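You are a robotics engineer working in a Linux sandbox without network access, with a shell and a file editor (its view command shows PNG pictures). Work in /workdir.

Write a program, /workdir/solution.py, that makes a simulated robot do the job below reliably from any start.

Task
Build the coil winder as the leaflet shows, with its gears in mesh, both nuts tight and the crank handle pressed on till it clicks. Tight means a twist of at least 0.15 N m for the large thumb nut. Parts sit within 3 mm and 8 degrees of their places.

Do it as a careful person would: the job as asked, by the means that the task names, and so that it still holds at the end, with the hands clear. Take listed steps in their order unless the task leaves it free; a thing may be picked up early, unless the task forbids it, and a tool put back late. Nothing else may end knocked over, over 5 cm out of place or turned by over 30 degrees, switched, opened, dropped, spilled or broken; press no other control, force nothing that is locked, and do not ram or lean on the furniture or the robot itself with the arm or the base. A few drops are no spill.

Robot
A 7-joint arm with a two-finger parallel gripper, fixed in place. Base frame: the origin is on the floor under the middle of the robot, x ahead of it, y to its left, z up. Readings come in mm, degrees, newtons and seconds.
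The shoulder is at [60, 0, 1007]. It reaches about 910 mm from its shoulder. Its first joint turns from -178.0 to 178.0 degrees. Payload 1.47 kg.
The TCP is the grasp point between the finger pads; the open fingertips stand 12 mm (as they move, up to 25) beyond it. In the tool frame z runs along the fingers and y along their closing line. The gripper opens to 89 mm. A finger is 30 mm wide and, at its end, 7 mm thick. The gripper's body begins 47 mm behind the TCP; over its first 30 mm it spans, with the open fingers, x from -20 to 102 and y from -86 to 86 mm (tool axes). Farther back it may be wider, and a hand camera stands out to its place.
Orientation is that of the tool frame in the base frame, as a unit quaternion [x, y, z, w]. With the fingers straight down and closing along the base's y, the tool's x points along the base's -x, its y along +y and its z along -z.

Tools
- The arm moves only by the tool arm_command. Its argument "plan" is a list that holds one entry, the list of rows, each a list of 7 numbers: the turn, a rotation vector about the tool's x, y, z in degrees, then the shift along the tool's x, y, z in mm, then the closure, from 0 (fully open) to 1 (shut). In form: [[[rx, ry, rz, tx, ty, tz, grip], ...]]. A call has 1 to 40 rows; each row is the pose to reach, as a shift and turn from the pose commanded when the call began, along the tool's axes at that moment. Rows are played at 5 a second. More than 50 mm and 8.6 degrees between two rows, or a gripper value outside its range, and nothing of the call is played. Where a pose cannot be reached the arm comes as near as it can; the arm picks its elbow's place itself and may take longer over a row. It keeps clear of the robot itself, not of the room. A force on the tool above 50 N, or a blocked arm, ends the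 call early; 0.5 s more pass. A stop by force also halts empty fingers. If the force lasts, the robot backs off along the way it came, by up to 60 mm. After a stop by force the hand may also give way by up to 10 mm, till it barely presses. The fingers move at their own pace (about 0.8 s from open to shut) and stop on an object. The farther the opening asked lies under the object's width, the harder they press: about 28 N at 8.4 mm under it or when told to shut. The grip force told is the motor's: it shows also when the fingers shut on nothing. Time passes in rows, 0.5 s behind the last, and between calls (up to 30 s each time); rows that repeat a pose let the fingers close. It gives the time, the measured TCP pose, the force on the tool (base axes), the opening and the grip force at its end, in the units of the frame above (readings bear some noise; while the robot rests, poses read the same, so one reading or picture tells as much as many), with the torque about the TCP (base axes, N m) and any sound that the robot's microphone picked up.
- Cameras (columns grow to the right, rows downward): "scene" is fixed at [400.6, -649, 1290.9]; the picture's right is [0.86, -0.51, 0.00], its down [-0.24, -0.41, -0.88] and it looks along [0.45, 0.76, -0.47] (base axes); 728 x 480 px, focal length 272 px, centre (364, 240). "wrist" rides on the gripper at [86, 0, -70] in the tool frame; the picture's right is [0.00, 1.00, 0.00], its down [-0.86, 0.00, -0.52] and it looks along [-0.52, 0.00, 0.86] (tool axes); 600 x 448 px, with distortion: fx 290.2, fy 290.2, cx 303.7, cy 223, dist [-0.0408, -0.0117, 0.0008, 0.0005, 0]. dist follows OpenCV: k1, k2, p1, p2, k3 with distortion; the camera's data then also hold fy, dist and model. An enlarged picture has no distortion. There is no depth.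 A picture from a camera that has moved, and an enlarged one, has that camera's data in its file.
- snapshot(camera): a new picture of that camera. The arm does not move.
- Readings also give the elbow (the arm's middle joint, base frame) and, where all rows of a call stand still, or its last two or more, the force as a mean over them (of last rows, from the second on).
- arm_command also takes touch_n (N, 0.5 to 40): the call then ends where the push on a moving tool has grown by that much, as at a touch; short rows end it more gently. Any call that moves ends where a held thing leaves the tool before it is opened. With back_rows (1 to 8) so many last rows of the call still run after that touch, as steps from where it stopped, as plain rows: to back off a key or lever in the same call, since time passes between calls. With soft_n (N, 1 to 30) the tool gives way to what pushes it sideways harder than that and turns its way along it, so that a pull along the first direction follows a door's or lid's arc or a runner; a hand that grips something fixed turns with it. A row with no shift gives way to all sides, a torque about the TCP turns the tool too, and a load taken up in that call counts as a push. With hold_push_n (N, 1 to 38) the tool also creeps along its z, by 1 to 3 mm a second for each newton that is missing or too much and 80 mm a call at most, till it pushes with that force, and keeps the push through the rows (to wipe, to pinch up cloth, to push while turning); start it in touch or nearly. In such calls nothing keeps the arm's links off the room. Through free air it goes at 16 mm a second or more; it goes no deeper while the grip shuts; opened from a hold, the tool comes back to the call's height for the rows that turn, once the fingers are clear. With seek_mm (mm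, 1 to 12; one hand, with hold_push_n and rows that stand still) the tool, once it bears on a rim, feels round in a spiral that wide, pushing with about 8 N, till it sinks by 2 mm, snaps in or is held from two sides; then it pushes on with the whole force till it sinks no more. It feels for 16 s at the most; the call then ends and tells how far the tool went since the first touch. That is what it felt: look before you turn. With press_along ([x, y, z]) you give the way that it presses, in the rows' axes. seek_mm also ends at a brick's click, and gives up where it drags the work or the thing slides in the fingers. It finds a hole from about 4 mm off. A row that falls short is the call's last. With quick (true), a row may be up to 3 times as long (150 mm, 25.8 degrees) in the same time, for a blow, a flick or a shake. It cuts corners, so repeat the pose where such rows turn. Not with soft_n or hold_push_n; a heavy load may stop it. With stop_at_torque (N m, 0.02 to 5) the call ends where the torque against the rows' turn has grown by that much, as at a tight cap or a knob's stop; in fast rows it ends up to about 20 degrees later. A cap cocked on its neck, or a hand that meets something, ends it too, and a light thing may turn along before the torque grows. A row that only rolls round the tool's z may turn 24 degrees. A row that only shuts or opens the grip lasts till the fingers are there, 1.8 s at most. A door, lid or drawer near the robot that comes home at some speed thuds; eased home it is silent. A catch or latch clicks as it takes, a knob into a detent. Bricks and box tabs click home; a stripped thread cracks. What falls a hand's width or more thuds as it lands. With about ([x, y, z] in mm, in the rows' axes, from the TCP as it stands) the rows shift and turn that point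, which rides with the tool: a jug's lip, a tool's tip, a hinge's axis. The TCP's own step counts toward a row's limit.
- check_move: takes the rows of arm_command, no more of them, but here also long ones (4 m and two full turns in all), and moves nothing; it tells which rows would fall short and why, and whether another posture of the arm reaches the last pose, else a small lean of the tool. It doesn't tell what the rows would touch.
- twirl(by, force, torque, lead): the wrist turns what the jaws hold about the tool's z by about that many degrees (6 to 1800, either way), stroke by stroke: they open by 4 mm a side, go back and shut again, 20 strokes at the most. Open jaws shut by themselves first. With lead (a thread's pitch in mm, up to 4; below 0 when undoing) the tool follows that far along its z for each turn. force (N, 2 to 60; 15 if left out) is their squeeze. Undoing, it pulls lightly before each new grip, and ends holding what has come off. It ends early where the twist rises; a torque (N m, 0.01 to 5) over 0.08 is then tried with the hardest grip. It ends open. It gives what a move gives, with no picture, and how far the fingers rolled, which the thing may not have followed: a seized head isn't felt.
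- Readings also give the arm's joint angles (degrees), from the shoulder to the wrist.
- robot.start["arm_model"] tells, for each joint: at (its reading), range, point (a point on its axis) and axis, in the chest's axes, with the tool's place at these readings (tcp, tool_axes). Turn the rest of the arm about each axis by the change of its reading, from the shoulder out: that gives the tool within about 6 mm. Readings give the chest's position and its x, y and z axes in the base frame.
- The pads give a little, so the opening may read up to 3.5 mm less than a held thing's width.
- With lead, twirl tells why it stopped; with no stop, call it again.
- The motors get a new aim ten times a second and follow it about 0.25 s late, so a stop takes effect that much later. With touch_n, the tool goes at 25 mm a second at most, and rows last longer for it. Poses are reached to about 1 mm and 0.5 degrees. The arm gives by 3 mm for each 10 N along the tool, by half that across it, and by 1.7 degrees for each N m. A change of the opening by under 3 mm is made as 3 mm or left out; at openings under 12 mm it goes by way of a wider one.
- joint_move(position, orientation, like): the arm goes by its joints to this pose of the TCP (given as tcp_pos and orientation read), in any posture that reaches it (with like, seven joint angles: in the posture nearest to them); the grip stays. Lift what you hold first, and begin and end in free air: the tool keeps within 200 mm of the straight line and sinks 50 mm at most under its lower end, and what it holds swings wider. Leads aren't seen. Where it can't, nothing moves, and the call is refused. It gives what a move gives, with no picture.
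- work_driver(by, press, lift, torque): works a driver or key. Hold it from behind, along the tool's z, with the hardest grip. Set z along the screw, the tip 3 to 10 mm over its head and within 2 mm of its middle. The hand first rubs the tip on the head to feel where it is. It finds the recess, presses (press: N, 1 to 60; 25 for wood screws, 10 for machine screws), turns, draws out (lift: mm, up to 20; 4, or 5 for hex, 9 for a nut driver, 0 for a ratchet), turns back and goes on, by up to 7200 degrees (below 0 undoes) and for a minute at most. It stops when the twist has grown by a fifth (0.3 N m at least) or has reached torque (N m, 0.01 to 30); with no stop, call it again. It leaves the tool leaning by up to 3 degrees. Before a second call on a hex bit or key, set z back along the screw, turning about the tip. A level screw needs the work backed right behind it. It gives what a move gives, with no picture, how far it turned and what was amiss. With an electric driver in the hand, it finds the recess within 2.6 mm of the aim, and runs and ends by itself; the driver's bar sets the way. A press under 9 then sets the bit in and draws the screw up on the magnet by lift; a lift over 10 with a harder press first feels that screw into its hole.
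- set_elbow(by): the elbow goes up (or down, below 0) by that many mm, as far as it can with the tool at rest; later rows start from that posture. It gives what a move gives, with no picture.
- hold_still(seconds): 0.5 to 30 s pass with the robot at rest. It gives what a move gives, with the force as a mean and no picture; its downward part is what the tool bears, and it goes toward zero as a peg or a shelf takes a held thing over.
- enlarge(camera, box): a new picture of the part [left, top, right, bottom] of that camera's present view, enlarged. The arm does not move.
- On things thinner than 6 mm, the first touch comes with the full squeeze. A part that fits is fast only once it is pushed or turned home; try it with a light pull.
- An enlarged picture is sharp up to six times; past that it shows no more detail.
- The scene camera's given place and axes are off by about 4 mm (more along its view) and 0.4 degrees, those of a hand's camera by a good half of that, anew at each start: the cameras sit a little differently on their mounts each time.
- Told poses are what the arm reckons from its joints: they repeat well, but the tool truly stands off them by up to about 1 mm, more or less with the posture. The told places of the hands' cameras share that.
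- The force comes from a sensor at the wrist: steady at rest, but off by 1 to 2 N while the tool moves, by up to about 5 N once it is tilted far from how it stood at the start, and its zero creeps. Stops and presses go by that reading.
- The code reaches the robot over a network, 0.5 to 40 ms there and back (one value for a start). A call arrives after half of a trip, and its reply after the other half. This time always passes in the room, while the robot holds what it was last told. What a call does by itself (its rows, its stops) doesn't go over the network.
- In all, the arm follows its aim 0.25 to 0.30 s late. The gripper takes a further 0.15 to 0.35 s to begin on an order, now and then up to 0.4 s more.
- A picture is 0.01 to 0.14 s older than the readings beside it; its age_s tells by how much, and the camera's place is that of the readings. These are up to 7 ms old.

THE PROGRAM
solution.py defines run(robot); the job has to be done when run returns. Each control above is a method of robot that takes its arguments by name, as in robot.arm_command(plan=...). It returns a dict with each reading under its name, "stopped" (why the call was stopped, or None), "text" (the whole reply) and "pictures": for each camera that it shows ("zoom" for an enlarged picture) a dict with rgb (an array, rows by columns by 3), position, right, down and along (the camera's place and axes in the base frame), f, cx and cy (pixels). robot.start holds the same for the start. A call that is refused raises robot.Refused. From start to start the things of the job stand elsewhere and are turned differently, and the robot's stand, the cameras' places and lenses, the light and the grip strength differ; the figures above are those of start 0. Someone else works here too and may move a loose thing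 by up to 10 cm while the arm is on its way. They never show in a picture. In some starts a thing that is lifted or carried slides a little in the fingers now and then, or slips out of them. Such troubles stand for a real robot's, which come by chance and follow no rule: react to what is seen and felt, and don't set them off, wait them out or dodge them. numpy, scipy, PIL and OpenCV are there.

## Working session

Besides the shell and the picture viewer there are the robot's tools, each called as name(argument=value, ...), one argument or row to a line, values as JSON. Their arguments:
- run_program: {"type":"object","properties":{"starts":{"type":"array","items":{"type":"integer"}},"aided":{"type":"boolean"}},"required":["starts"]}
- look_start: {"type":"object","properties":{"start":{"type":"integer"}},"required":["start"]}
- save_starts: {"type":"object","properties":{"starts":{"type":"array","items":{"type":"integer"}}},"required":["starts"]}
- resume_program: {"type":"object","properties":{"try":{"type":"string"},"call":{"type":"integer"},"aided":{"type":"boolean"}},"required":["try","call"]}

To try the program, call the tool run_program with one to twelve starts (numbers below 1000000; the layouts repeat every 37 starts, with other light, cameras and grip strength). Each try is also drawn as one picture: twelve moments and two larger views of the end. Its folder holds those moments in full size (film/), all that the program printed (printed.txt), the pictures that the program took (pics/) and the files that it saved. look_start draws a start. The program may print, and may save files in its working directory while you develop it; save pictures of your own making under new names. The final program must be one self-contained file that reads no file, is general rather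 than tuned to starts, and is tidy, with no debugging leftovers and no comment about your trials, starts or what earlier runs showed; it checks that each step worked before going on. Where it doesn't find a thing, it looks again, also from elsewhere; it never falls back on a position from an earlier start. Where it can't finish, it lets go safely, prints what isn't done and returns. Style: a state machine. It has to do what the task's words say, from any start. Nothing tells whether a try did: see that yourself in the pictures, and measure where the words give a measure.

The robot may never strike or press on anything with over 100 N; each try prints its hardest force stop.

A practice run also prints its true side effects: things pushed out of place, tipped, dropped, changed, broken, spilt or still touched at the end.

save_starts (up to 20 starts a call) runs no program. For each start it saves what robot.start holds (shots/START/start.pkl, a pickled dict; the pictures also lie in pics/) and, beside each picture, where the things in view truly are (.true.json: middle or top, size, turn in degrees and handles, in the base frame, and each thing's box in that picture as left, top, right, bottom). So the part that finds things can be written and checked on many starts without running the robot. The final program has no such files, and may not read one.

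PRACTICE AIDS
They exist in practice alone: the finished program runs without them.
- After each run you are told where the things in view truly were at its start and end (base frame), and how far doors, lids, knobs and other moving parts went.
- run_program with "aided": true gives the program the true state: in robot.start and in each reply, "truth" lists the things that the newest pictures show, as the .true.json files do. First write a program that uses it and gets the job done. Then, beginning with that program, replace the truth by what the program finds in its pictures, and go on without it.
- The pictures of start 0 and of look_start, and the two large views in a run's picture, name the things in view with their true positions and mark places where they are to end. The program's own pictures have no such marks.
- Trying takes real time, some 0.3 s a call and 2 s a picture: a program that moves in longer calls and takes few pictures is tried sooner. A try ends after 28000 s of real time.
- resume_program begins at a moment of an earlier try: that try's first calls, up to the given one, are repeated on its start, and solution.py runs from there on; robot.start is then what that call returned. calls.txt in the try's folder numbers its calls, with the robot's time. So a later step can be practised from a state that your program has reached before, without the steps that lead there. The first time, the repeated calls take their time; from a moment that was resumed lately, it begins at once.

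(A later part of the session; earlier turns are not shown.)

```bash
cd /workdir && cat dev/log.sh; for s in 124 125 127 128; do echo "=== $s"; awk '/DROPPED/{buf=""} {buf=buf"\n"$0} END{print buf}' runs/033_start$s/log.txt | grep -v TRUTH | cut -c1-150 | head -48; done
```

```text
#!/bin/bash
# log.sh RUN [from-pattern]: compact log
f=/workdir/runs/$1/log.txt
sed -n "/${2:-.}/,\$p" $f | grep -v '^  #.*{} rows.*\] $\|quick\|TEXT gripper_force: [0-9.]*$' | sed 's/stopped in row/SIR/; s/the commanded pos.*//; s/ M=\[[^]]*\]//; s/ n=[0-9]*//; s/  */ /g' | cut -c1-${W:-170}
=== 124

DROPPED yellow gear [54. 13.  0.] ([70.0, 79.0, 11.0], 107)
SETBACK .
== call 273 t=495.0 recover the yellow gear on the riser
  #274  {} rows=2 t=496.0 p=[619.1, 330.8, 840.2] F=[0.2, 0.0, -0.4] M=[0.01, 0.02, -0.03] w=30.0 q=[24, 48, 13, 68, -13, 70, -28] 
  #275  {} rows=2 t=497.0 p=[619.1, 330.8, 840.2] F=[0.2, -0.2, -0.4] M=[0.03, 0.01, -0.03] w=30.0 q=[24, 48, 13, 68, -13, 70, -28] 
  #276 hold_still {'seconds': 2} rows= t=499.5 p=[619.1, 330.8, 840.2] F=[0.1, -0.1, -0.4] M=[0.02, 0.0, -0.03] w=30.0 q=[24, 48, 13, 68, -13, 70, -28
    TEXT [None] mean force: [0.15, -0.21, -0.4] | gripper_force: 0.2
== call 277 t=499.5 inspect the yellow gear on the riser
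  #278  {} rows=13 t=502.8 p=[621.0, 308.1, 836.5] F=[0.0, 0.1, -0.1] M=[-0.01, -0.02, -0.03] w=30.0 q=[13, 43, 22, 80, -17, 60, -71] 
== call 278 t=502.8 check the yellow gear on the riser
 fit093 refined q=0.87 n=591 d=[-0.08 -0.72  0.   -0.    0.   -0.01] at=[628.16 269.4  730.  ] yaw=100.2 tilt=0.0
 fit094 refined q=0.87 n=591 d=[-0.08  0.27  0.   -0.    0.    0.49] at=[628.16 269.4  730.  ] yaw=100.2 tilt=0.0
 fit095 fit_turned q=0.19 n=232 d=[ 0.08 -0.04 -0.13 -0.    0.    1.57] at=[620.86 307.79 754.87] yaw=29.4 tilt=0.0
 fit096 fit_turned q=0.20 n=231 d=[-0.03  0.16  0.22  0.    0.    0.01] at=[620.75 307.39 755.22] yaw=59.3 tilt=0.0
 fit097 fit_turned q=0.17 n=231 d=[-0.21 -0.2  -0.06  0.   -0.   -1.01] at=[621.17 308.53 768.54] yaw=13.3 tilt=0.0
 fit098 fit_turned q=0.21 n=232 d=[ 0.04  0.28  0.4  -0.    0.    0.45] at=[621.43 309.61 769.  ] yaw=44.7 tilt=0.0
 fit099 fit_turned q=0.17 n=232 d=[-0.32  0.03 -0.38  0.   -0.   -1.7 ] at=[621.21 308.46 767.42] yaw=12.6 tilt=0.0
 fit100 fit_turned q=0.19 n=231 d=[-0.43  0.43 -0.04 -0.    0.   -0.99] at=[621.1  308.86 767.76] yaw=43.3 tilt=0.0
over 14.004277843817931
SETBACK the yellow gear is not seen at its place
== call 280 t=502.8 recover the yellow gear on the riser
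  #281  {} rows=2 t=504.3 p=[621.0, 308.1, 836.5] F=[-0.1, 0.1, -0.2] M=[-0.01, -0.03, -0.03] w=30.0 q=[13, 43, 22, 80, -17, 60, -71] 
  #282  {} rows=2 t=505.3 p=[621.0, 308.1, 836.5] F=[0.0, 0.5, -0.4] M=[-0.07, -0.02, -0.03] w=30.0 q=[13, 43, 22, 80, -17, 60, -71] 
  #283 hold_still {'seconds': 2} rows= t=507.8 p=[621.0, 308.2, 836.5] F=[0.0, 0.2, -0.1] M=[-0.02, -0.02, -0.02] w=30.0 q=[13, 43, 22, 80, -17, 60, -
    TEXT [None] mean force: [0.04, 0.21, -0.26] | gripper_force: 0.1
== call 284 t=507.8 locate the yellow gear on the riser
  #285  {} rows=23 t=513.2 p=[536.9, 324.8, 833.2] F=[0.4, 0.1, -0.1] M=[0.0, 0.04, -0.02] w=30.0 q=[27, 32, 8, 94, -4, 58, 16] 
 fit101 fit_turned q=0.22 n=235 d=[-0.05 -0.2  -0.28  0.    0.   -0.2 ] at=[538.84 318.78 729.72] yaw=-0.2 tilt=0.0
 fit102 fit_turned q=0.21 n=234 d=[ 0.02  0.03  0.26 -0.   -0.   -0.24] at=[538.9  318.42 730.26] yaw=29.8 tilt=0.0
 fit103 fit_turned q=0.25 n=235 d=[ 0.02 -0.14  0.17  0.    0.    0.3 ] at=[539.67 321.34 730.17] yaw=-1.2 tilt=0.0
 fit104 fit_turned q=0.23 n=234 d=[-0.13 -0.06 -0.21  0.   -0.   -2.  ] at=[539.52 321.42 729.79] yaw=19.0 tilt=0.0
  #289  {} rows=26 t=519.4 p=[535.4, 324.9, 839.8] F=[-0.1, -0.1, -0.2] M=[0.04, -0.03, -0.02] w=30.0 q=[44, 29, -11, 100, 6, 52, 116] 
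  #291  {} rows=30 t=526.0 p=[535.7, 324.6, 840.2] F=[0.0, -0.1, -0.5] M=[0.03, -0.02, -0.03] w=30.0 q=[25, 28, 10, 101, -6, 51, 4] 
  #293  {} rows=30 t=532.7 p=[535.7, 324.6, 840.2] F=[0.1, 0.6, 0.0] M=[-0.07, -0.01, -0.02] w=30.0 q=[8, 32, 30, 100, -19, 53, -108] 
outlines 0.7297297297297297 [539.39 325.72 741.69] 82.13426584173759 105.11913296675688 730.1915912249048
== call 294 t=532.7 pick the yellow gear on the riser
PART yellow gear [71. 77. 12.] 105 true ([71.0, 79.0, 11.0], 107)
grasp 22.5 (np.float64(47.52922565967094), np.float64(-24.999999999999996)) True 105.11913296675688
  #295  {} rows=20 t=539.9 p=[539.9, 331.5, 825.7] F=[1.6, -1.2, -0.3] M=[0.16, 0.2, -0.15] w=40.8 q=[34, 47, 10, 71, -23, 83, -32] 
  #296  {'touch_n': 6} rows=13 t=542.9 p=[540.8, 331.1, 777.8] F=[1.2, -0.5, 0.0] M=[0.08, 0.17, -0.12] w=40.8 q=[34, 51, 10, 72, -24, 78, -31] stoppe
    TEXT [None] gripper_force: 0.1
SETBACK the fingers met something on their way to the yellow gear
== call 296 t=542.9 recover the yellow gear on the riser
  #297  {} rows=2 t=543.9 p=[540.7, 331.2, 777.9] F=[1.3, -0.7, -0.2] M=[0.11, 0.16, -0.12] w=40.8 q=[34, 51, 10, 73, -24, 78, -31] 
  #298  {} rows=6 t=545.6 p=[540.1, 331.1, 831.9] F=[1.5, -1.1, -0.1] M=[0.16, 0.19, -0.14] w=40.8 q=[34, 47, 10, 71, -23, 84, -33] 
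  #299 hold_still {'seconds': 2} rows= t=548.2 p=[540.2, 331.0, 831.7] F=[1.3, -1.1, -0.1] M=[0.16, 0.16, -0.13] w=40.8 q=[34, 47, 10, 71, -23, 84, -3
    TEXT [None] mean force: [1.43, -1.14, -0.1] | gripper_force: 0.1
=== 125

DROPPED wheel [ 1. 26. -0.] ([14.0, 76.0, 9.0], 166)
SETBACK .
== call 367 t=602.5 recover the wheel on the orange gear
  #368  {} rows=2 t=603.6 p=[733.1, 277.6, 825.7] F=[-0.1, 0.7, 0.7] M=[-0.12, -0.03, -0.02] w=71.6 q=[20, 72, 7, 28, -4, 79, -61] 
  #369  {} rows=2 t=604.8 p=[733.1, 277.6, 825.7] F=[-0.3, 1.0, 0.8] M=[-0.15, -0.06, -0.02] w=71.6 q=[20, 72, 7, 28, -4, 79, -61] 
  #370 hold_still {'seconds': 2} rows= t=607.3 p=[733.1, 277.6, 825.7] F=[-0.1, 1.0, 0.8] M=[-0.17, -0.04, -0.02] w=71.6 q=[20, 72, 7, 28, -4, 79, -61
    TEXT [None] mean force: [-0.08, 0.95, 0.79] | gripper_force: 0.1
== call 371 t=607.3 inspect the wheel on the orange gear
  #372  {} rows=23 t=612.6 p=[700.4, 321.8, 849.3] F=[0.0, 1.0, 0.7] M=[-0.13, 0.03, -0.09] w=71.6 q=[51, 44, -27, 90, 4, 24, 32] 
== call 372 t=612.6 check the wheel on the orange gear
 fit228 refined q=0.81 n=453 d=[ 0.28 -0.14 -0.    0.   -0.    0.03] at=[694.63 282.03 729.88] yaw=-96.4 tilt=0.0
 fit229 refined q=0.85 n=454 d=[ 0.24 -0.14 -0.    0.   -0.    0.08] at=[694.59 282.04 729.88] yaw=-96.4 tilt=0.0
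 fit230 fit_turned q=0.23 n=242 d=[ 0.11  0.09  0.61 -0.    0.   -0.5 ] at=[699.03 319.7  775.99] yaw=-156.8 tilt=0.0
 fit231 fit_turned q=0.21 n=241 d=[-0.09 -0.06 -0.11 -0.   -0.    0.25] at=[699.58 320.16 777.27] yaw=-156.0 tilt=0.0
 fit232 fit_turned q=0.19 n=199 d=[ 0.13 -0.15  0.95  0.    0.    0.07] at=[699.06 320.07 775.93] yaw=-156.2 tilt=0.0
over 0.6114552783224099
SETBACK the wheel is not seen at its place
== call 374 t=612.6 recover the wheel on the orange gear
  #375  {} rows=2 t=614.1 p=[700.4, 321.9, 849.3] F=[-0.1, 1.3, 1.0] M=[-0.16, 0.04, -0.11] w=71.6 q=[51, 44, -27, 90, 4, 24, 32] 
  #376  {} rows=2 t=615.1 p=[700.4, 321.8, 849.3] F=[0.0, 0.8, 0.9] M=[-0.11, 0.05, -0.08] w=71.6 q=[51, 44, -27, 90, 4, 24, 32] 
  #377 hold_still {'seconds': 2} rows= t=617.6 p=[700.5, 321.8, 849.3] F=[-0.2, 0.9, 1.0] M=[-0.11, 0.03, -0.08] w=71.6 q=[51, 44, -27, 90, 4, 24, 32]
    TEXT [None] mean force: [-0.1, 1.02, 0.95] | gripper_force: 0.1
== call 378 t=617.6 locate the wheel on the orange gear
  #379  {} rows=10 t=620.4 p=[692.1, 258.2, 822.6] F=[0.1, 1.0, 0.7] M=[-0.15, 0.0, -0.02] w=71.6 q=[31, 53, -15, 62, 12, 66, 17] 
 fit233 fit_turned q=0.13 n=205 d=[-0.03  0.19  0.16  0.    0.   -0.19] at=[763.75 259.12 730.16] yaw=130.3 tilt=0.0
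  #382  {} rows=25 t=626.2 p=[717.9, 258.0, 839.8] F=[-0.2, 0.8, 0.7] M=[-0.13, -0.06, -0.01] w=71.6 q=[33, 63, -28, 44, 25, 77, 112] 
  #384  {} rows=29 t=632.6 p=[684.4, 258.3, 840.4] F=[0.2, 1.0, 0.7] M=[-0.15, 0.01, -0.02] w=71.6 q=[29, 49, -11, 66, 9, 65, -2] 
  #386  {} rows=30 t=639.3 p=[718.5, 258.6, 839.4] F=[0.1, 0.9, 0.5] M=[-0.13, 0.0, -0.02] w=71.6 q=[17, 61, 11, 46, -10, 74, -116] 
outlines 0.33783783783783783 [755.17 259.61 733.49] 175.3147102125924 123.44598224355248 710.3971657043944
== call 387 t=639.3 locate the wheel on the orange gear
== call 387 t=639.3 search_base the wheel on the orange gear
  #388  {} rows=28 t=645.8 p=[618.4, 304.2, 950.0] F=[0.4, 1.0, 0.9] M=[-0.16, 0.08, -0.05] w=71.6 q=[35, 20, -7, 102, 4, 39, -3] 
 fit234 refined q=0.78 n=853 d=[-0.35 -0.02 -0.    0.    0.    0.04] at=[694.28 282.01 729.88] yaw=-96.4 tilt=0.0
 fit235 refined q=0.77 n=853 d=[ 0.33 -0.88  0.    0.    0.   -0.  ] at=[693.96 282.14 729.88] yaw=-96.4 tilt=0.0
  #390  {} rows=12 t=649.1 p=[738.2, 268.3, 866.6] F=[0.3, 1.0, 0.9] M=[-0.1, 0.11, -0.12] w=71.6 q=[52, 45, -35, 99, -3, 3, 37] 
  #391 set_elbow {'by': 150} rows= t=650.6 p=[738.0, 268.2, 867.0] F=[0.5, 1.1, 0.9] M=[-0.11, 0.12, -0.13] w=71.6 q=[39, 40, -23, 96, -44, 6, 70] 
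    TEXT [None] gripper_force: 0.0 | out of reach, approached as far as the arm can: row 1
 fit236 fit_turned q=0.15 n=225 d=[-0.09  0.19  0.31 -0.    0.    1.52] at=[742.48 277.34 774.31] yaw=-160.5 tilt=0.0
  #394  {} rows=27 t=656.8 p=[707.4, 268.7, 883.5] F=[0.1, 1.2, 0.6] M=[-0.18, -0.01, -0.03] w=71.6 q=[27, 58, -12, 44, 10, 79, 118] 
  #396  {} rows=30 t=663.4 p=[657.8, 268.3, 884.0] F=[0.2, 0.9, 0.7] M=[-0.14, 0.02, -0.02] w=71.6 q=[19, 42, 8, 71, -6, 68, 6] 
== call 397 t=663.4 survey the wheel on the orange gear
  #398  {} rows=10 t=666.0 p=[636.9, 258.9, 1089.7] F=[0.2, 1.1, 0.7] M=[-0.17, 0.01, -0.02] w=88.8 q=[22, 45, 8, 32, -6, 104, 5] 
  #399 joint_move {} rows= t=668.5 p=[522.7, -82.0, 1089.9] F=[0.2, 0.9, 0.8] M=[-0.12, 0.05, -0.06] w=88.8 q=[-9, -14, -1, 116, 0, 63, 0] 
    TEXT [None] gripper_force: 0.0
  #400  {} rows=3 t=669.7 p=[522.7, -81.4, 1045.1] F=[0.1, 0.8, 0.9] M=[-0.1, 0.03, -0.05] w=88.8 q=[-9, -13, -1, 123, 0, 56, 0] 
  #402  {} rows=17 t=673.7 p=[445.8, 270.4, 1044.6] F=[0.3, 0.9, 0.8] M=[-0.15, 0.05, -0.04] w=88.8 q=[13, -14, 20, 122, 6, 56, -4] 
  #404  {} rows=17 t=677.7 p=[142.6, 463.3, 1044.4] F=[0.6, 1.2, 0.8] M=[-0.21, 0.08, -0.01] w=88.8 q=[36, -17, 39, 122, 14, 57, -11] 
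=== 127

DROPPED pillar [ 32. -27.   0.] ([33.0, -27.0, 25.0], 0)
SETBACK .
== call 483 t=770.0 recover the pillar at the yellow end
  #484  {} rows=2 t=771.0 p=[568.3, 258.5, 835.6] F=[-0.1, -0.1, -0.8] M=[0.02, 0.01, -0.01] w=31.7 q=[2, 31, 28, 102, -18, 52, 7] 
  #485  {} rows=2 t=771.9 p=[568.3, 258.5, 835.6] F=[0.0, -0.3, -0.6] M=[0.04, 0.03, 0.0] w=31.7 q=[2, 31, 28, 102, -18, 52, 7] 
  #486 hold_still {'seconds': 2} rows= t=774.4 p=[568.3, 258.5, 835.6] F=[-0.3, -0.2, -0.3] M=[0.02, -0.01, 0.0] w=31.7 q=[2, 31, 28, 102, -18, 52, 7]
    TEXT [None] mean force: [-0.15, -0.25, -0.52] | gripper_force: 0.0
== call 487 t=774.4 inspect the pillar at the yellow end
  #488  {} rows=12 t=777.4 p=[600.5, 201.3, 827.4] F=[-0.3, -0.3, -0.6] M=[0.06, -0.01, 0.0] w=31.7 q=[-8, 34, 33, 100, -23, 53, -35] 
== call 488 t=777.4 check the pillar at the yellow end
 fit214 refined q=0.83 n=506 d=[-0.99 -0.4   0.    0.   -0.    0.02] at=[612.24 287.5  729.95] yaw=-98.2 tilt=0.0
 fit215 refined q=0.84 n=506 d=[ 0.01  0.6  -0.    0.   -0.    0.52] at=[612.23 287.49 729.95] yaw=-98.2 tilt=0.0
 fit216 fit_turned q=0.01 n=108 d=[ 0.16  0.23 -0.38 -0.    0.   -0.  ] at=[599.77 200.54 741.57] yaw=1.8 tilt=0.0
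 fit217 fit_turned q=0.03 n=157 d=[ 0.53 -0.25  0.03  0.    0.   -0.  ] at=[601.64 199.31 749.33] yaw=1.8 tilt=0.0
over 7.382775861321534
SETBACK the pillar is not seen at its place
== call 490 t=777.4 recover the pillar at the yellow end
  #491  {} rows=2 t=778.6 p=[600.5, 201.3, 827.5] F=[-0.5, -0.4, -0.6] M=[0.06, -0.04, 0.0] w=31.7 q=[-8, 34, 33, 100, -23, 53, -35] 
  #492  {} rows=2 t=779.5 p=[600.5, 201.3, 827.5] F=[-0.3, -0.5, -0.5] M=[0.08, -0.01, 0.0] w=31.7 q=[-8, 34, 33, 100, -23, 53, -35] 
  #493 hold_still {'seconds': 2} rows= t=782.0 p=[600.5, 201.3, 827.5] F=[-0.3, -0.1, -0.6] M=[0.02, -0.02, 0.0] w=31.7 q=[-8, 34, 33, 100, -23, 53, -
    TEXT [None] mean force: [-0.27, -0.22, -0.53] | gripper_force: 0.1
== call 494 t=782.0 locate the pillar at the yellow end
== call 494 t=782.0 search_base the pillar at the yellow end
  #495  {} rows=13 t=785.2 p=[533.9, 304.4, 950.2] F=[0.0, 0.7, -0.8] M=[-0.09, 0.0, -0.04] w=31.7 q=[-4, 8, 38, 119, -8, 35, 6] 
 fit218 refined q=0.75 n=1102 d=[ 0.89  0.34  0.   -0.   -0.   -0.04] at=[613.13 287.84 729.95] yaw=-98.3 tilt=0.0
 fit219 refined q=0.77 n=1102 d=[-0.03  0.33  0.   -0.   -0.    0.04] at=[613.21 287.83 729.95] yaw=-98.2 tilt=0.0
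  #497  {} rows=13 t=788.7 p=[577.3, 276.3, 839.7] F=[-0.2, -0.2, -0.5] M=[0.02, 0.0, 0.0] w=31.7 q=[-2, 36, 36, 97, -24, 56, -27] 
  #498 set_elbow {'by': 150} rows= t=789.6 p=[577.2, 276.3, 839.8] F=[-0.2, -0.2, -0.6] M=[0.04, -0.01, 0.0] w=31.7 q=[2, 34, 32, 97, -21, 55, -29] 
    TEXT [None] gripper_force: 0.1 | out of reach, approached as far as the arm can: row 1
 fit220 fit_turned q=0.21 n=135 d=[ 0.41 -0.02  0.02 -0.   -0.    0.  ] at=[582.63 276.88 742.02] yaw=0.0 tilt=0.0
 fit221 fit_fallen q=0.21 n=91 d=[ 0.42  0.44 -0.05  1.01  0.62  1.3 ] at=[593.34 261.28 750.95] yaw=122.0 tilt=88.8
 fit222 fit_fallen q=0.24 n=95 d=[-0.63  0.03  0.1   0.34  0.03 -1.81] at=[583.15 262.2  751.1 ] yaw=93.6 tilt=89.7
 fit223 fit_fallen q=0.26 n=62 d=[-0.11  0.32 -0.11  0.03 -0.91  2.01] at=[599.31 277.42 750.89] yaw=2.7 tilt=90.9
== call 500 t=789.6 survey the pillar at the yellow end
  #501  {} rows=12 t=792.8 p=[577.0, 276.5, 1089.6] F=[0.1, -0.4, -0.8] M=[0.06, 0.05, 0.0] w=88.3 q=[6, 27, 34, 64, -15, 92, -34] 
  #502 joint_move {} rows= t=795.3 p=[523.7, -80.2, 1089.9] F=[-0.4, 0.2, -0.9] M=[-0.04, -0.05, 0.0] w=88.3 q=[-10, -14, 0, 115, 0, 63, 0] 
    TEXT [None] gripper_force: 0.2
  #503  {} rows=3 t=797.2 p=[521.9, -82.8, 1045.1] F=[-0.2, 0.6, -0.9] M=[-0.1, -0.05, -0.03] w=88.3 q=[-10, -14, -1, 123, 0, 56, 0] 
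  #505  {} rows=17 t=801.1 p=[445.1, 268.6, 1045.6] F=[0.1, 0.5, -0.7] M=[-0.06, 0.02, -0.02] w=88.3 q=[13, -14, 20, 123, 6, 56, -5] 
  #507  {} rows=17 t=805.1 p=[141.4, 462.0, 1044.6] F=[0.5, 0.1, -0.1] M=[-0.02, 0.1, 0.02] w=88.3 q=[36, -18, 39, 123, 15, 57, -11] 
  #509  {} rows=10 t=807.6 p=[82.8, 659.2, 1044.4] F=[0.8, 0.6, -0.4] M=[-0.07, 0.14, 0.05] w=88.3 q=[53, 27, 46, 83, -25, 59, 14] 
  #511  {} rows=16 t=811.4 p=[410.0, 559.5, 1044.5] F=[0.2, 0.6, -0.4] M=[-0.07, 0.04, -0.01] w=88.3 q=[29, 25, 37, 83, -18, 57, 10] 
  #513  {} rows=18 t=815.5 p=[657.9, 278.6, 1045.0] F=[-0.3, 1.0, -0.9] M=[-0.13, -0.06, -0.06] w=88.3 q=[7, 22, 23, 84, -10, 56, 6] 
  #515  {} rows=19 t=819.8 p=[709.0, -114.8, 1045.7] F=[-0.4, 0.8, -1.1] M=[-0.13, -0.09, -0.04] w=88.3 q=[-18, 21, 10, 84, -4, 55, 3] 
== call 516 t=819.8 locate the pillar at the yellow end
== call 516 t=819.8 search_base the pillar at the yellow end
  #517  {} rows=21 t=825.0 p=[532.8, 246.9, 950.6] F=[-0.1, 0.7, -0.9] M=[-0.08, -0.03, -0.04] w=88.3 q=[1, 1, 27, 126, -1, 33, 1] 
=== 128

DROPPED riser [-18.  10.   0.] ([-18.0, 10.0, 30.0], 0)
SETBACK .
== call 107 t=186.1 recover the riser on the yellow pin
  #108  {} rows=2 t=187.1 p=[536.9, 183.5, 830.1] F=[0.0, 0.3, 0.4] M=[-0.04, -0.01, 0.01] w=30.0 q=[-9, 21, 32, 118, -16, 45, 13] 
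  #109  {} rows=2 t=188.1 p=[536.9, 183.5, 830.1] F=[0.0, 0.1, 0.3] M=[-0.01, -0.01, 0.01] w=30.0 q=[-9, 21, 32, 118, -16, 45, 13] 
  #110 hold_still {'seconds': 2} rows= t=190.6 p=[537.0, 183.5, 830.1] F=[-0.1, 0.2, 0.5] M=[-0.03, -0.01, 0.01] w=30.0 q=[-9, 21, 32, 118, -16, 45, 1
    TEXT [None] mean force: [-0.03, 0.1, 0.38] | gripper_force: 0.1
== call 111 t=190.6 inspect the riser on the yellow pin
  #112  {} rows=12 t=193.8 p=[583.2, 203.3, 827.7] F=[0.0, 0.2, 0.2] M=[-0.03, 0.0, 0.01] w=30.0 q=[-11, 32, 37, 104, -25, 52, -23] 
  #113 set_elbow {'by': 150} rows= t=194.8 p=[583.3, 203.6, 827.9] F=[0.2, 0.0, 0.3] M=[0.0, 0.02, 0.01] w=30.0 q=[-3, 30, 28, 105, -18, 50, -27] 
    TEXT [None] gripper_force: 0.1 | out of reach, approached as far as the arm can: row 1
== call 113 t=194.8 check the riser on the yellow pin
 fit035 refined q=0.66 n=549 d=[ 0.01 -0.2  -0.    0.    0.   -0.05] at=[546.95 190.52 730.14] yaw=19.4 tilt=0.0
 fit036 refined q=0.67 n=548 d=[ 0.01  0.79 -0.    0.    0.   -0.55] at=[546.95 190.51 730.14] yaw=19.4 tilt=0.0
 fit037 fit_turned q=0.17 n=118 d=[-0.35  0.01  0.53 -0.    0.   -0.  ] at=[582.85 203.28 743.66] yaw=-10.6 tilt=0.0
 fit038 fit_turned q=0.12 n=104 d=[ 0.66  0.06 -0.16 -0.   -0.    0.  ] at=[582.36 204.83 741.77] yaw=-10.6 tilt=0.0
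over 0.5264888841636548
SETBACK the riser is not seen at its place
== call 115 t=194.8 recover the riser on the yellow pin
  #116  {} rows=2 t=196.2 p=[583.1, 203.5, 827.6] F=[0.0, 0.1, 0.4] M=[-0.02, 0.0, 0.0] w=30.0 q=[-3, 30, 28, 105, -18, 50, -27] 
  #117  {} rows=2 t=197.2 p=[583.1, 203.5, 827.6] F=[-0.1, 0.0, 0.3] M=[0.01, -0.01, 0.01] w=30.0 q=[-3, 30, 28, 105, -18, 50, -27] 
  #118 hold_still {'seconds': 2} rows= t=199.7 p=[583.1, 203.5, 827.6] F=[0.1, 0.1, 0.2] M=[-0.03, 0.01, 0.01] w=30.0 q=[-3, 30, 28, 105, -18, 50, -27
    TEXT [None] mean force: [0.08, 0.03, 0.35] | gripper_force: 0.0
== call 119 t=199.7 locate the riser on the yellow pin
== call 119 t=199.7 search_base the riser on the yellow pin
  #120  {} rows=12 t=202.8 p=[471.4, 215.7, 949.8] F=[0.1, -0.1, 0.2] M=[0.01, 0.02, 0.02] w=30.0 q=[-7, -14, 34, 140, 15, 33, -11] 
 fit039 refined q=0.71 n=870 d=[ 0.67  0.4   0.   -0.   -0.   -0.11] at=[547.62 190.92 730.14] yaw=19.3 tilt=0.0
 fit040 refined q=0.76 n=870 d=[-0.04 -0.25  0.   -0.   -0.   -0.16] at=[547.9  190.26 730.14] yaw=19.7 tilt=0.0
== call 121 t=202.8 survey the riser on the yellow pin
  #122  {} rows=8 t=205.3 p=[471.3, 215.6, 1089.4] F=[-0.1, -0.3, 0.0] M=[0.05, -0.01, 0.03] w=88.8 q=[-6, -22, 29, 122, 14, 58, -11] 
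  #123 joint_move {} rows= t=206.7 p=[522.4, -83.2, 1090.0] F=[0.7, -0.3, 0.2] M=[0.03, 0.11, 0.02] w=88.8 q=[-10, -14, 0, 116, 0, 63, 0] 
    TEXT [None] gripper_force: 0.1
  #124  {} rows=3 t=207.9 p=[523.6, -80.4, 1045.0] F=[0.5, 0.2, 0.5] M=[-0.02, 0.08, 0.0] w=88.8 q=[-10, -13, 0, 123, 0, 55, 0] 
  #126  {} rows=17 t=212.0 p=[446.0, 271.4, 1043.5] F=[-0.3, 0.2, 0.2] M=[-0.03, -0.04, -0.01] w=88.8 q=[13, -14, 21, 123, 6, 55, -4] 
  #128  {} rows=17 t=216.1 p=[141.6, 462.8, 1047.0] F=[-0.7, -0.2, 0.2] M=[0.02, -0.09, -0.01] w=88.8 q=[36, -18, 40, 122, 15, 58, -11] 
  #130  {} rows=10 t=218.7 p=[82.5, 659.1, 1044.8] F=[-0.6, 0.1, 0.3] M=[-0.02, -0.08, -0.02] w=88.8 q=[53, 27, 46, 83, -24, 59, 14] 
  #132  {} rows=16 t=222.6 p=[409.7, 560.0, 1043.4] F=[-0.9, 0.1, 0.2] M=[-0.03, -0.11, -0.03] w=88.8 q=[31, 24, 34, 83, -17, 57, 9] 
  #134  {} rows=18 t=226.8 p=[658.2, 279.2, 1042.9] F=[-0.2, 0.1, 0.2] M=[-0.02, -0.03, 0.0] w=88.8 q=[7, 22, 23, 84, -11, 56, 6] 
  #136  {} rows=19 t=231.3 p=[709.4, -114.5, 1045.7] F=[0.5, 0.2, 0.3] M=[-0.03, 0.08, -0.01] w=88.8 q=[-15, 21, 6, 84, -3, 55, 2] 
== call 137 t=231.3 locate the riser on the yellow pin
== call 137 t=231.3 search_base the riser on the yellow pin
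  #138  {} rows=20 t=236.3 p=[463.7, 158.3, 949.7] F=[0.0, -0.2, 0.3] M=[0.03, 0.01, 0.02] w=88.8 q=[0, -19, 21, 145, 12, 33, -9] 
 fit041 refined q=0.67 n=833 d=[-0.24  0.28  0.    0.   -0.   -0.13] at=[547.38 191.2  730.14] yaw=19.1 tilt=0.0
 fit042 refined q=0.67 n=833 d=[-0.34 -0.11 -0.    0.   -0.    0.17] at=[547.28 191.81 730.14] yaw=19.4 tilt=0.0
== call 139 t=236.3 survey the riser on the yellow pin
  #140  {} rows=8 t=238.8 p=[463.6, 158.5, 1090.0] F=[0.0, 0.0, 0.1] M=[-0.01, 0.0, 0.0] w=88.8 q=[0, -26, 17, 127, 10, 58, -8] 
  #141 joint_move {} rows= t=240.0 p=[522.6, -83.9, 1089.5] F=[0.3, -0.3, 0.4] M=[0.03, 0.05, 0.01] w=88.8 q=[-10, -14, 0, 116, 0, 63, 0] 
```

```bash
cd /workdir && cat src/40_room.py src/45_grasps.py
```

```text
# ---------------------------------------------------------------- where the hand can go

SHOULDER = np.array([60.0, 0.0, 1007.0])
LONGEST = 643.0  # from the shoulder to the wrist joint, a little short of the straight arm
HEIGHTS = {'red': 26, 'orange': 45, 'yellow': 33, 'teal': 22, 'blue': 32, 'purple': 12, 'white': 26, 'black': 18}
HOVER = 65.0


def wrist_joint(tools):
    """From the shoulder to the wrist joint, which lies 76 mm beside the tool's axis; for one pose or many."""
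    axis = tools[..., :3, 2]
    offset = tools[..., :3, 3] - 247 * axis - SHOULDER
    beside = offset - (offset * axis).sum(-1, keepdims=True) * axis
    return offset - 76 * beside / np.linalg.norm(beside, axis=-1, keepdims=True)


def stretch(tools):
    return np.linalg.norm(wrist_joint(tools), axis=-1)


def wrist_bend(tools):
    """About how far the tool is bent down or aside from the forearm, with the elbow up; the wrist flips below 0."""
    wrist = wrist_joint(tools)
    length, flat = np.linalg.norm(wrist, axis=-1), np.linalg.norm(wrist[..., :2], axis=-1)
    corner = np.arccos(np.clip((351.2 ** 2 + length ** 2 - 297.7 ** 2) / (2 * 351.2 * length), -1, 1))
    slope = np.arctan2(wrist[..., 2], flat) - corner - math.radians(12.7)
    outward = (wrist[..., :2] * tools[..., :2, 2]).sum(-1) / flat
    aside = np.arccos(np.minimum(np.hypot(outward, tools[..., 2, 2]), 1))
    down = slope + np.pi / 2 - np.arctan2(outward, -tools[..., 2, 2])
    return np.degrees(down * np.cos(aside) + 0.45 * aside)


def hand_angles(tools):
    """The camera's direction, counted from straight away from the robot, and the lean."""
    outward = tools[..., :2, 3] - SHOULDER[:2]
    yaw = np.arctan2(tools[..., 1, 1], tools[..., 0, 1]) + np.pi / 2
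    lean = np.arctan2(tools[..., 0, 2] * np.cos(yaw) + tools[..., 1, 2] * np.sin(yaw), -tools[..., 2, 2])
    return wrap(np.degrees(yaw - np.arctan2(outward[..., 1], outward[..., 0]))), np.degrees(lean)


def hand_at(position, twist, lean):
    return pose(hand_rotation(heading(position - SHOULDER) + twist, lean), position)


def carried(tools, points):
    """Points of the tool frame, in the base frame for each of many tool poses."""
    return points @ tools[..., :3, :3].swapaxes(-1, -2) + tools[..., None, :3, 3]


def shortfall(clearance, wanted, least):
    """A cost that is 0 with the wanted clearance, 1 with the least, and endless below that."""
    return np.where(clearance < least, np.inf, (np.maximum(wanted - clearance, 0) / (wanted - least)) ** 2)


class Room:
    """What is known to stand about.

    fitted holds each fitted part's pose on the base, snags the tool poses that proved to be blocked.
    """

    def __init__(self):
        self.wall = None
        self.blobs = []
        self.base = None
        self.fitted = {}
        self.snags = []

    def things(self, without=None):
        """The base and what is fitted to it, as (shape, pose)."""
        if self.base is None:
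            return []
        return [(BASE, self.base)] + [(step.kind.shape, self.base @ T)
                                      for step, T in self.fitted.items() if step is not without]

    def alike(self, kind):
        """What has the colour of this kind among the base's spots and fitted parts, as (shape, pose)."""
        spots = [(Shape().cylinder(15, 12, 13, x), self.base) for colour, x in SPOTS.items() if colour == kind.colour]
        return spots + [(step.kind.shape, self.base @ T) for step, T in self.fitted.items()
                        if step.kind.colour == kind.colour]

    def levels(self):
        """The heights of the base's top and, once it is fitted, of the plate's."""
        return [BENCH_Z + 12] + [BENCH_Z + step.seat + PLATE.height for step in self.fitted if step.kind is PLATE]

    def assembly(self):
        """The base and what is fitted to it as one shape, without what depends on how the parts are turned."""
        shape = Shape().include(BASE, np.zeros(3)).rectangle(105.5, 44.5, 12, 100).rectangle(106, 45, 0.3)
        for step, T in self.fitted.items():
            shape.include(step.kind.rough, T[:3, 3])
        return shape

    def ceiling(self):
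        """A height that is well over everything on the bench."""
        return BENCH_Z + 15 + max([51] + [T[2, 3] + step.kind.height for step, T in self.fitted.items()])

    def over_base(self, point):
        return self.base is not None and (np.abs(apply(inverse(self.base), point)[:2]) < (112, 50)).all()

    def loose(self):
        """The patches that are not the base or on it."""
        return [blob for blob in self.blobs if not self.over_base(blob.centre)]

    def wall_clearance(self, points):
        height = points[..., 2] - BENCH_Z
        recess = np.minimum(0.25 * height, 0.72 * (LEAFLET_TOP - points[..., 2]))
        return np.where(points[..., 2] < LEAFLET_TOP + 25, self.wall.gap(points) + np.maximum(recess, 0), 999.0)

    def cost(self, tools, opening, own=None):
        """How awkward each of the tool poses is, coming from above; endless where it cannot be.

        own is a point on the part that is being taken, which is no obstacle.
        """
        tools = np.asarray(tools)
        raised = pose(None, HOVER * UP) @ tools
        twist, lean = hand_angles(tools)
        cost = shortfall(LONGEST - stretch(tools), 25, 0) + shortfall(LONGEST + 4 - stretch(raised), 10, 0)
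        cost += shortfall(145 - np.abs(twist), 130, 0) + np.minimum((lean * np.sin(np.radians(twist)) / 25) ** 2, 2.5)
        cost += 6 * shortfall(wrist_bend(tools), 26, 6)
        for snag in self.snags:
            cost += 8 * (np.abs(tools - snag) < (0.3, 0.3, 0.3, 6)).all((1, 2))
        possible = np.isfinite(cost)
        local, pad = hand_points(opening)
        points = carried(tools[possible], local)
        to_wall = np.minimum(self.wall_clearance(points), self.wall_clearance(points + HOVER * UP))
        crowding = 2 * shortfall((to_wall - pad).min(1), 25, 3)
        crowding += shortfall((points[..., 2] - pad - BENCH_Z).min(1), 0.6, 0.5)
        for shape, T in self.things():
            for clearance in shape.clearances(apply(inverse(T), points)):
                crowding += shortfall((clearance - pad).min(1), 6, 0.5)
        for blob in self.loose():
            if own is None or blob.distance(own) > 3:
                height = 18 if blob.length > 150 else HEIGHTS[blob.colour]
                clearance = np.maximum(blob.distance(points), points[..., 2] - BENCH_Z - height) - pad
                crowding += 4 * (np.maximum(8 - clearance.min(1), 0) / 10) ** 3
        cost[possible] += crowding
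        return cost

    def cleared(self, tool, points, floor):
        """The tool pose, shifted until these points of its frame are above floor and off the wall, in reach."""
        tool = shifted(tool, max(0.0, floor - apply(tool, points)[:, 2].min()) * UP)
        for _ in range(12):
            short = 15 - self.wall_clearance(apply(tool, points)).min()
            tool = shifted(tool, -max(short, 0.0) * self.wall.normal)
            over = stretch(tool) - LONGEST - 4
            if over <= 0:
                break
            tool = shifted(tool, -(over + 0.5) * direction(heading(tool[:3, 3] - SHOULDER)))
        return tool

    def route(self, start, goal, points):
        """Ways from start to goal for the hand and its load: up, across, and down."""
        floor = self.ceiling()
        ends = [shifted(T, max(0.0, floor - apply(T, points)[:, 2].min()) * UP) for T in (start, goal)]
        first, last = (np.r_[T[:3, 3], hand_angles(T)] for T in ends)
        count = 2 + int(max(np.linalg.norm((last - first)[:3]) / 40, np.abs(last - first)[3:].max() / 8))
        across = []
        for *position, twist, lean in np.linspace(first, last, count + 1)[1:-1]:
            tools = [hand_at(np.array(position), twist, share * lean) for share in np.linspace(1, 0, 11)]
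            across.append(self.cleared(next((T for T in tools if wrist_bend(T) > 12), tools[-1]), points, floor))
        return [ends[0]], across + [ends[1]], [goal]

    def seats(self, step):
        """The poses in which the step's part fits at its place, and a cost for each."""
        kind, foot = step.kind, np.array([step.x, 0.0, step.seat])
        mate = self.fitted.get(step.mate)
        if kind is PLATE:
            yaws = np.array([0.0, 180.0])
        elif kind in (TEAL, YELLOW):
            yaws = np.arange(0, 360, 30.0) - yaw_of(mate) * 26 / 12
        elif kind in (WHEEL, BOBBIN):
            yaws = np.arange(0, 360, 60.0) + yaw_of(mate)
        else:
            yaws = np.arange(0, 360, 10.0)
        if kind is HANDLE:
            foot = apply(mate, (CRANK, 0, 12))
        unlike_leaflet = {ORANGE: 0.3 * (yaws % 60 > 0), WHEEL: np.abs(wrap(yaws - 180)) / 100}.get(kind, 0 * yaws)
        return np.array([self.base @ upright(foot, yaw) for yaw in yaws]), unlike_leaflet

    def seat_like(self, step, T):
        """The one of the step's seats that is turned most like T."""
        return min(self.seats(step)[0], key=lambda seat: abs(wrap(yaw_of(seat) - yaw_of(T))))
# ---------------------------------------------------------------- choosing grasps

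YAWS = np.arange(0, 360, 10.0)
LEANS = (-32, -25, -12, 0, 15, 30, 45, 58, 65)  # farther either way, the camera or the wrist meets the bench


class Grasp:
    """A tool pose at which to take a part across width, with the fingers opened wider by play.

    With rests (poses, and a cost for each), the part is set down at one of them and taken anew.
    """

    def __init__(self, cost=np.inf, tool=None, width=0, play=PLAY, rests=None):
        self.cost, self.tool, self.width, self.play, self.rests = cost, tool, width, play, rests
        self.opening = round(width + play)


def cost_of(grasp):
    return grasp.cost


def standing_hold(kind, lean, floor, along=0.0, roll=0.0):
    """The tool's pose on a standing part that has the camera on its +x side, with the fingertips at floor."""
    rotation = turn('x', roll) @ hand_rotation(0, lean)
    height = floor + 8 * math.cos(math.radians(lean)) + 15 * abs(math.sin(math.radians(lean)))
    along += math.copysign(np.clip(0.4 * (abs(lean) - 15), 0, 7), lean)  # keeps the part on the pads' lower corner
    return pose(rotation, (along, 0, height) - rotation @ (0, 0, tip_reach(kind.width) - 8))


def around(foot, yaws):
    return np.array([upright(foot, yaw) for yaw in yaws])


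def standing_grasps(room, kind, T, leans, hemmed_in=False):
    """For each way to hold the part standing at T: the hold, the play, the tool poses and their costs."""
    foot, floor, yaws, variants = T[:3, 3], kind.floor, YAWS, [(0, 0, PLAY)]
    if kind is PLATE:
        floor, yaws = max(floor, BENCH_Z + 1.2 - foot[2]), np.array([0, 180])
        variants = list(itertools.product((0, -8, 8, -16, 16), (0, -5, 5, -9, 9, -13, 13), [PLAY]))
    elif hemmed_in:
        variants += [(along, 0, SNUG_PLAY) for along in (0, -9, 9)]
    for lean, (along, roll, play) in itertools.product(leans, variants):
        if kind is PLATE or along * lean <= 0 or abs(lean) <= 15:
            hold = standing_hold(kind, lean, floor, along, roll)
            tools = T @ around((0, 0, 0), yaws) @ hold
            awkwardness = (lean / 12) ** 2 + (along / 8) ** 2 + (roll / 5) ** 2 + (PLAY - play) / 5
            yield hold, play, tools, room.cost(tools, round(kind.width + play), foot) + awkwardness


def release_opening(kind):
    return round(kind.width + 9)


def stroke(room, foot, hold):
    """The tool poses of the longest clockwise turn of a nut at foot, and a cost for it."""
    yaws = heading(foot - SHOULDER) - heading(hold[:3, 1]) - 90 + np.arange(135, -136, -7.5)
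    tools = around(foot, yaws) @ hold
    costs = room.cost(tools, release_opening(NUT))
    runs = [list(run) for free, run in itertools.groupby(range(len(yaws)), lambda k: costs[k] < 9) if free]
    run = max(runs, key=len, default=[])
    return tools[run], (costs[run].mean() / 2 + 40 / len(run) if len(run) > 4 else np.inf)


def direct_grasp(room, step, T):
    """The best grasp of the part standing at T with which it can also be put in its place."""
    kind, best = step.kind, Grasp()
    seats, seat_costs = room.seats(step)
    foot, turns = seats[0, :3, 3], np.array([yaw_of(seat) - yaw_of(T) for seat in seats])
    for hold, _, tools, costs in standing_grasps(room, kind, T, (0, 4, 8, 12, 16, 20, -5, -10, -15, 25, 30, 35, 40)):
        if costs.min() >= best.cost:
            continue
        if kind is NUT:
            at_place = np.full(72, stroke(room, foot, hold)[1])
        else:
            at_place = room.cost(around(foot, np.arange(0, 360, 5.0)) @ hold, release_opening(kind))
        for tool, cost in zip(tools, costs):
            yaws = heading(tool[:3, 1]) + 90 + turns
            cost += (at_place[np.round(yaws / 5).astype(int) % 72] + seat_costs).min()
            if cost < best.cost:
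                best = Grasp(cost, tool, kind.width)
    return best


def free_spots(room, kind, point):
    """Clear places on the bench for the part that is now at point, near it or the base, with a cost for each."""
    sideways = np.cross(UP, room.wall.normal)
    ends = sorted([point @ sideways, room.base[:3, 3] @ sideways])
    spots = np.array([(room.wall.distance - gap) * room.wall.normal + s * sideways + BENCH_Z * UP
                      for gap in range(90, 300, 20) for s in np.arange(ends[0] - 160, ends[1] + 161, 20)])
    clearance = np.min([list(BASE.clearances(apply(inverse(room.base), spots)))[-1]] +
                       [blob.distance(spots) for blob in room.loose() if blob.distance(point) > 3], axis=0)
    radius = np.linalg.norm(spots[:, :2] - SHOULDER[:2], axis=1)
    costs = shortfall(clearance - kind.radius, 45, 15) + shortfall(715 - radius, 40, 0)
    costs += shortfall(radius, 520, 380) + shortfall(room.wall.gap(spots), 140, 60)
    costs += np.linalg.norm(spots - point, axis=1) / 300
    chosen = []
    for k in np.argsort(costs):
        if np.isfinite(costs[k]) and all(apart(spots[k], spot) > 35 for spot, _ in chosen):
            chosen.append((spots[k], costs[k]))
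    return chosen[:16]


def rests_at(kind, spot, rotation):
    """The poses in which a part with this rotation, however spun, touches the bench at spot."""
    return np.array([kind.resting(spot, turn('z', yaw) @ rotation) for yaw in YAWS])


def best_rest(room, kind, T, options, sequel=None):
    """The best of the options, each a Grasp of the part at T and the tool's rotation for setting it down.

    sequel gives for poses of the part the cost of going on from there.
    """
    best, middle = Grasp(), kind.middle(T)
    spots = free_spots(room, kind, middle)
    for grasp, rotation in sorted(options, key=lambda option: option[0].cost):
        for spot, spot_cost in spots:
            if grasp.cost + spot_cost < best.cost:
                hold = inverse(T) @ grasp.tool
                rests = rests_at(kind, spot, rotation @ hold[:3, :3].T)
                later = sequel(rests) if sequel else np.zeros(len(rests))
                cost = grasp.cost + spot_cost + (later + room.cost(rests @ hold, grasp.opening, middle)).min()
                if cost < best.cost:
                    best = Grasp(cost, grasp.tool, grasp.width, grasp.play, (rests, later))
    return best


def fetching_grasp(room, kind, T):
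    """The best grasp of the part standing at T with which it can be set down in the open, within easy reach."""
    grasps = standing_grasps(room, kind, T, (0, 10, 20, 25, 30, 35, 40, 45, -10, -20), hemmed_in=True)
    options = [(Grasp(costs.min(), tools[costs.argmin()], kind.width, play), hold[:3, :3])
               for hold, play, tools, costs in grasps]
    return best_rest(room, kind, T, options)


def girth_grasps(kind, T, rotation, turned, cost=0.0):
    """Grasps with this rotation that have the widest girth of the part at T between the pads, the best first.

    The fingertips keep off the bench, also once the part has been turned by the rotation turned.
    """
    girth = np.unique([z for _, _, radius, z0, z1 in kind.rough.cylinders if radius > kind.radius - 1.1
                       for z in range(math.ceil(z0), math.ceil(z1))]) + 0.5 - kind.height / 2
    middles = np.array(list(itertools.product(range(-34, 35), [0], range(-34, 35))), float)
    points = middles[:, None] + girth[:, None] * (T[:3, 2] @ rotation)
    depth = np.minimum(15 - np.abs(points[..., 0]), 14 - np.abs(points[..., 2] + 14))
    overlap = np.minimum(np.clip(depth / 5, 0, 1).sum(1), 14) - 0.01 * np.linalg.norm(middles + 10 * UP, axis=1)
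    for R, margin in ((np.eye(3), 1.0), (turned, 2.0)):
        up, lowest = (R @ rotation)[2], ((kind.hull - kind.height / 2 * UP) @ (R @ T[:3, :3])[2]).min()
        overlap[-15 * abs(up[0]) - middles @ up - lowest < margin] = 0
    grasps = []
    for offset in (0, -4, 4, -8, 8, -12, 12):
        row = overlap * (middles[:, 0] == middles[overlap.argmax(), 0] + offset)
        position = kind.middle(T) - rotation @ (middles[row.argmax()] + tip_reach(2 * kind.radius) * UP)
        grasps += [Grasp(cost + 8 / row.max() + abs(offset) / 8 + (PLAY - play) / 5, pose(rotation, position),
                         2 * kind.radius, play) for play in (PLAY, SNUG_PLAY) if row.max() > 0.7]
    return sorted(grasps, key=cost_of)


def righting_grasps(kind, T):
    """Sets of like grasps of the fallen part at T, each with the tool's rotation for setting it down.

    That has it so nearly upright that it settles on its foot, or on its side if it is upside down.
    """
    tilt, towards = tilt_of(T), heading(T[:3, 2])
    steady = 0.55 * math.degrees(math.atan2(kind.radius, kind.height / 2))
    for side, lean in itertools.product((1, -1), LEANS):
        most, rotation = LEANS[-1] - lean if side > 0 else lean - LEANS[0], hand_rotation(towards + 90 - 90 * side, lean)
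        lefts = [max(tilt - most, 60)] if tilt > 130 else [left for left in (0, steady / 2, steady) if left < tilt]
        for left in lefts:
            if tilt - left < most + 0.5 and left < 111:
                turned = rotation_of(math.radians(left - tilt) * direction(towards + 90))
                cost = max(left - 90, 0) / 4 if tilt > 130 else 5 * (left / steady) ** 2
                yield girth_grasps(kind, T, rotation, turned, cost), turned @ rotation


def shifting_grasps(kind, T):
    """Sets of like grasps with which the fallen part at T can be carried as it is: by its girth, or by its ends."""
    towards = heading(T[:3, 2])
    for side, lean in itertools.product((0, 180), LEANS[1:-2]):
        yield girth_grasps(kind, T, hand_rotation(towards + side, lean), np.eye(3))
    if kind.plain and abs(tilt_of(T) - 90) < 10:
        middle = kind.middle(T) + (1.5 + tip_reach(kind.height) - kind.radius) * UP
        for side in (90, -90):
            yield [Grasp(3 + abs(along) / 5 + (PLAY - play) / 5,
                         pose(hand_rotation(towards + side), middle + along * direction(towards + 90)), kind.height, play)
                   for along in (0, -10, 10) for play in (PLAY, SNUG_PLAY)]


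def fallen_grasp(room, kind, T):
    """The best grasp of the fallen part at T with which it can be righted, or else be laid down more handily."""
    middle = kind.middle(T)
    ends = [T, kind.reversed(T)] if kind.two_ended else [T]
    rightings = [(grasps, rotation) for end in ends for grasps, rotation in righting_grasps(kind, end) if grasps]
    easiest = sorted((grasps[0] for grasps, _ in rightings), key=cost_of)[:6]

    def freest(grasps):
        best = Grasp()
        for grasp in grasps:
            if grasp.cost < best.cost:
                tools = [spun(grasp.tool, yaw, middle) for yaw in (YAWS if tilt_of(T) > 175 else [0])]
                costs = grasp.cost + room.cost(tools, grasp.opening, middle)
                best = min(best, Grasp(costs.min(), tools[costs.argmin()], grasp.width, grasp.play), key=cost_of)
        return best

    def sequel(rests):
        return 14 + np.min([grasp.cost + room.cost(rests @ inverse(T) @ grasp.tool, grasp.opening, middle)
                            for grasp in easiest], axis=0)

    best = best_rest(room, kind, T, [(freest(grasps), rotation) for grasps, rotation in rightings])
    if best.cost > 20 and easiest:
        shiftings = [grasp for grasp in sorted(map(freest, shifting_grasps(kind, T)), key=cost_of)[:3] if grasp.width]
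        shifting = best_rest(room, kind, T, [(grasp, grasp.tool[:3, :3]) for grasp in shiftings], sequel)
        best = min(best, shifting, key=cost_of)
    return best


def choose_grasp(room, step, T):
    if tilt_of(T) > 20:
        return fallen_grasp(room, step.kind, T)
    grasp = direct_grasp(room, step, T)
    if grasp.cost > 12:
        fetch = fetching_grasp(room, step.kind, T)
        if fetch.rests and fetch.cost + 8 + direct_grasp(room, step, fetch.rests[0][0]).cost < grasp.cost:
            return fetch
    return grasp


def pressing_pose(room, point):
    """The best pose in which the shut fingertips rest on the point."""
    holds = [pose(hand_rotation(0, lean)) @ pose(None, (0, 0, -tip_reach(0))) for lean in (0, 3, 6, 9, 12, 16)]
    tools = np.concatenate([around(point, YAWS) @ hold for hold in holds])
    costs = room.cost(pose(None, 12 * UP) @ tools, 14) + (hand_angles(tools)[1] / 6) ** 2
    return tools[costs.argmin()]
```

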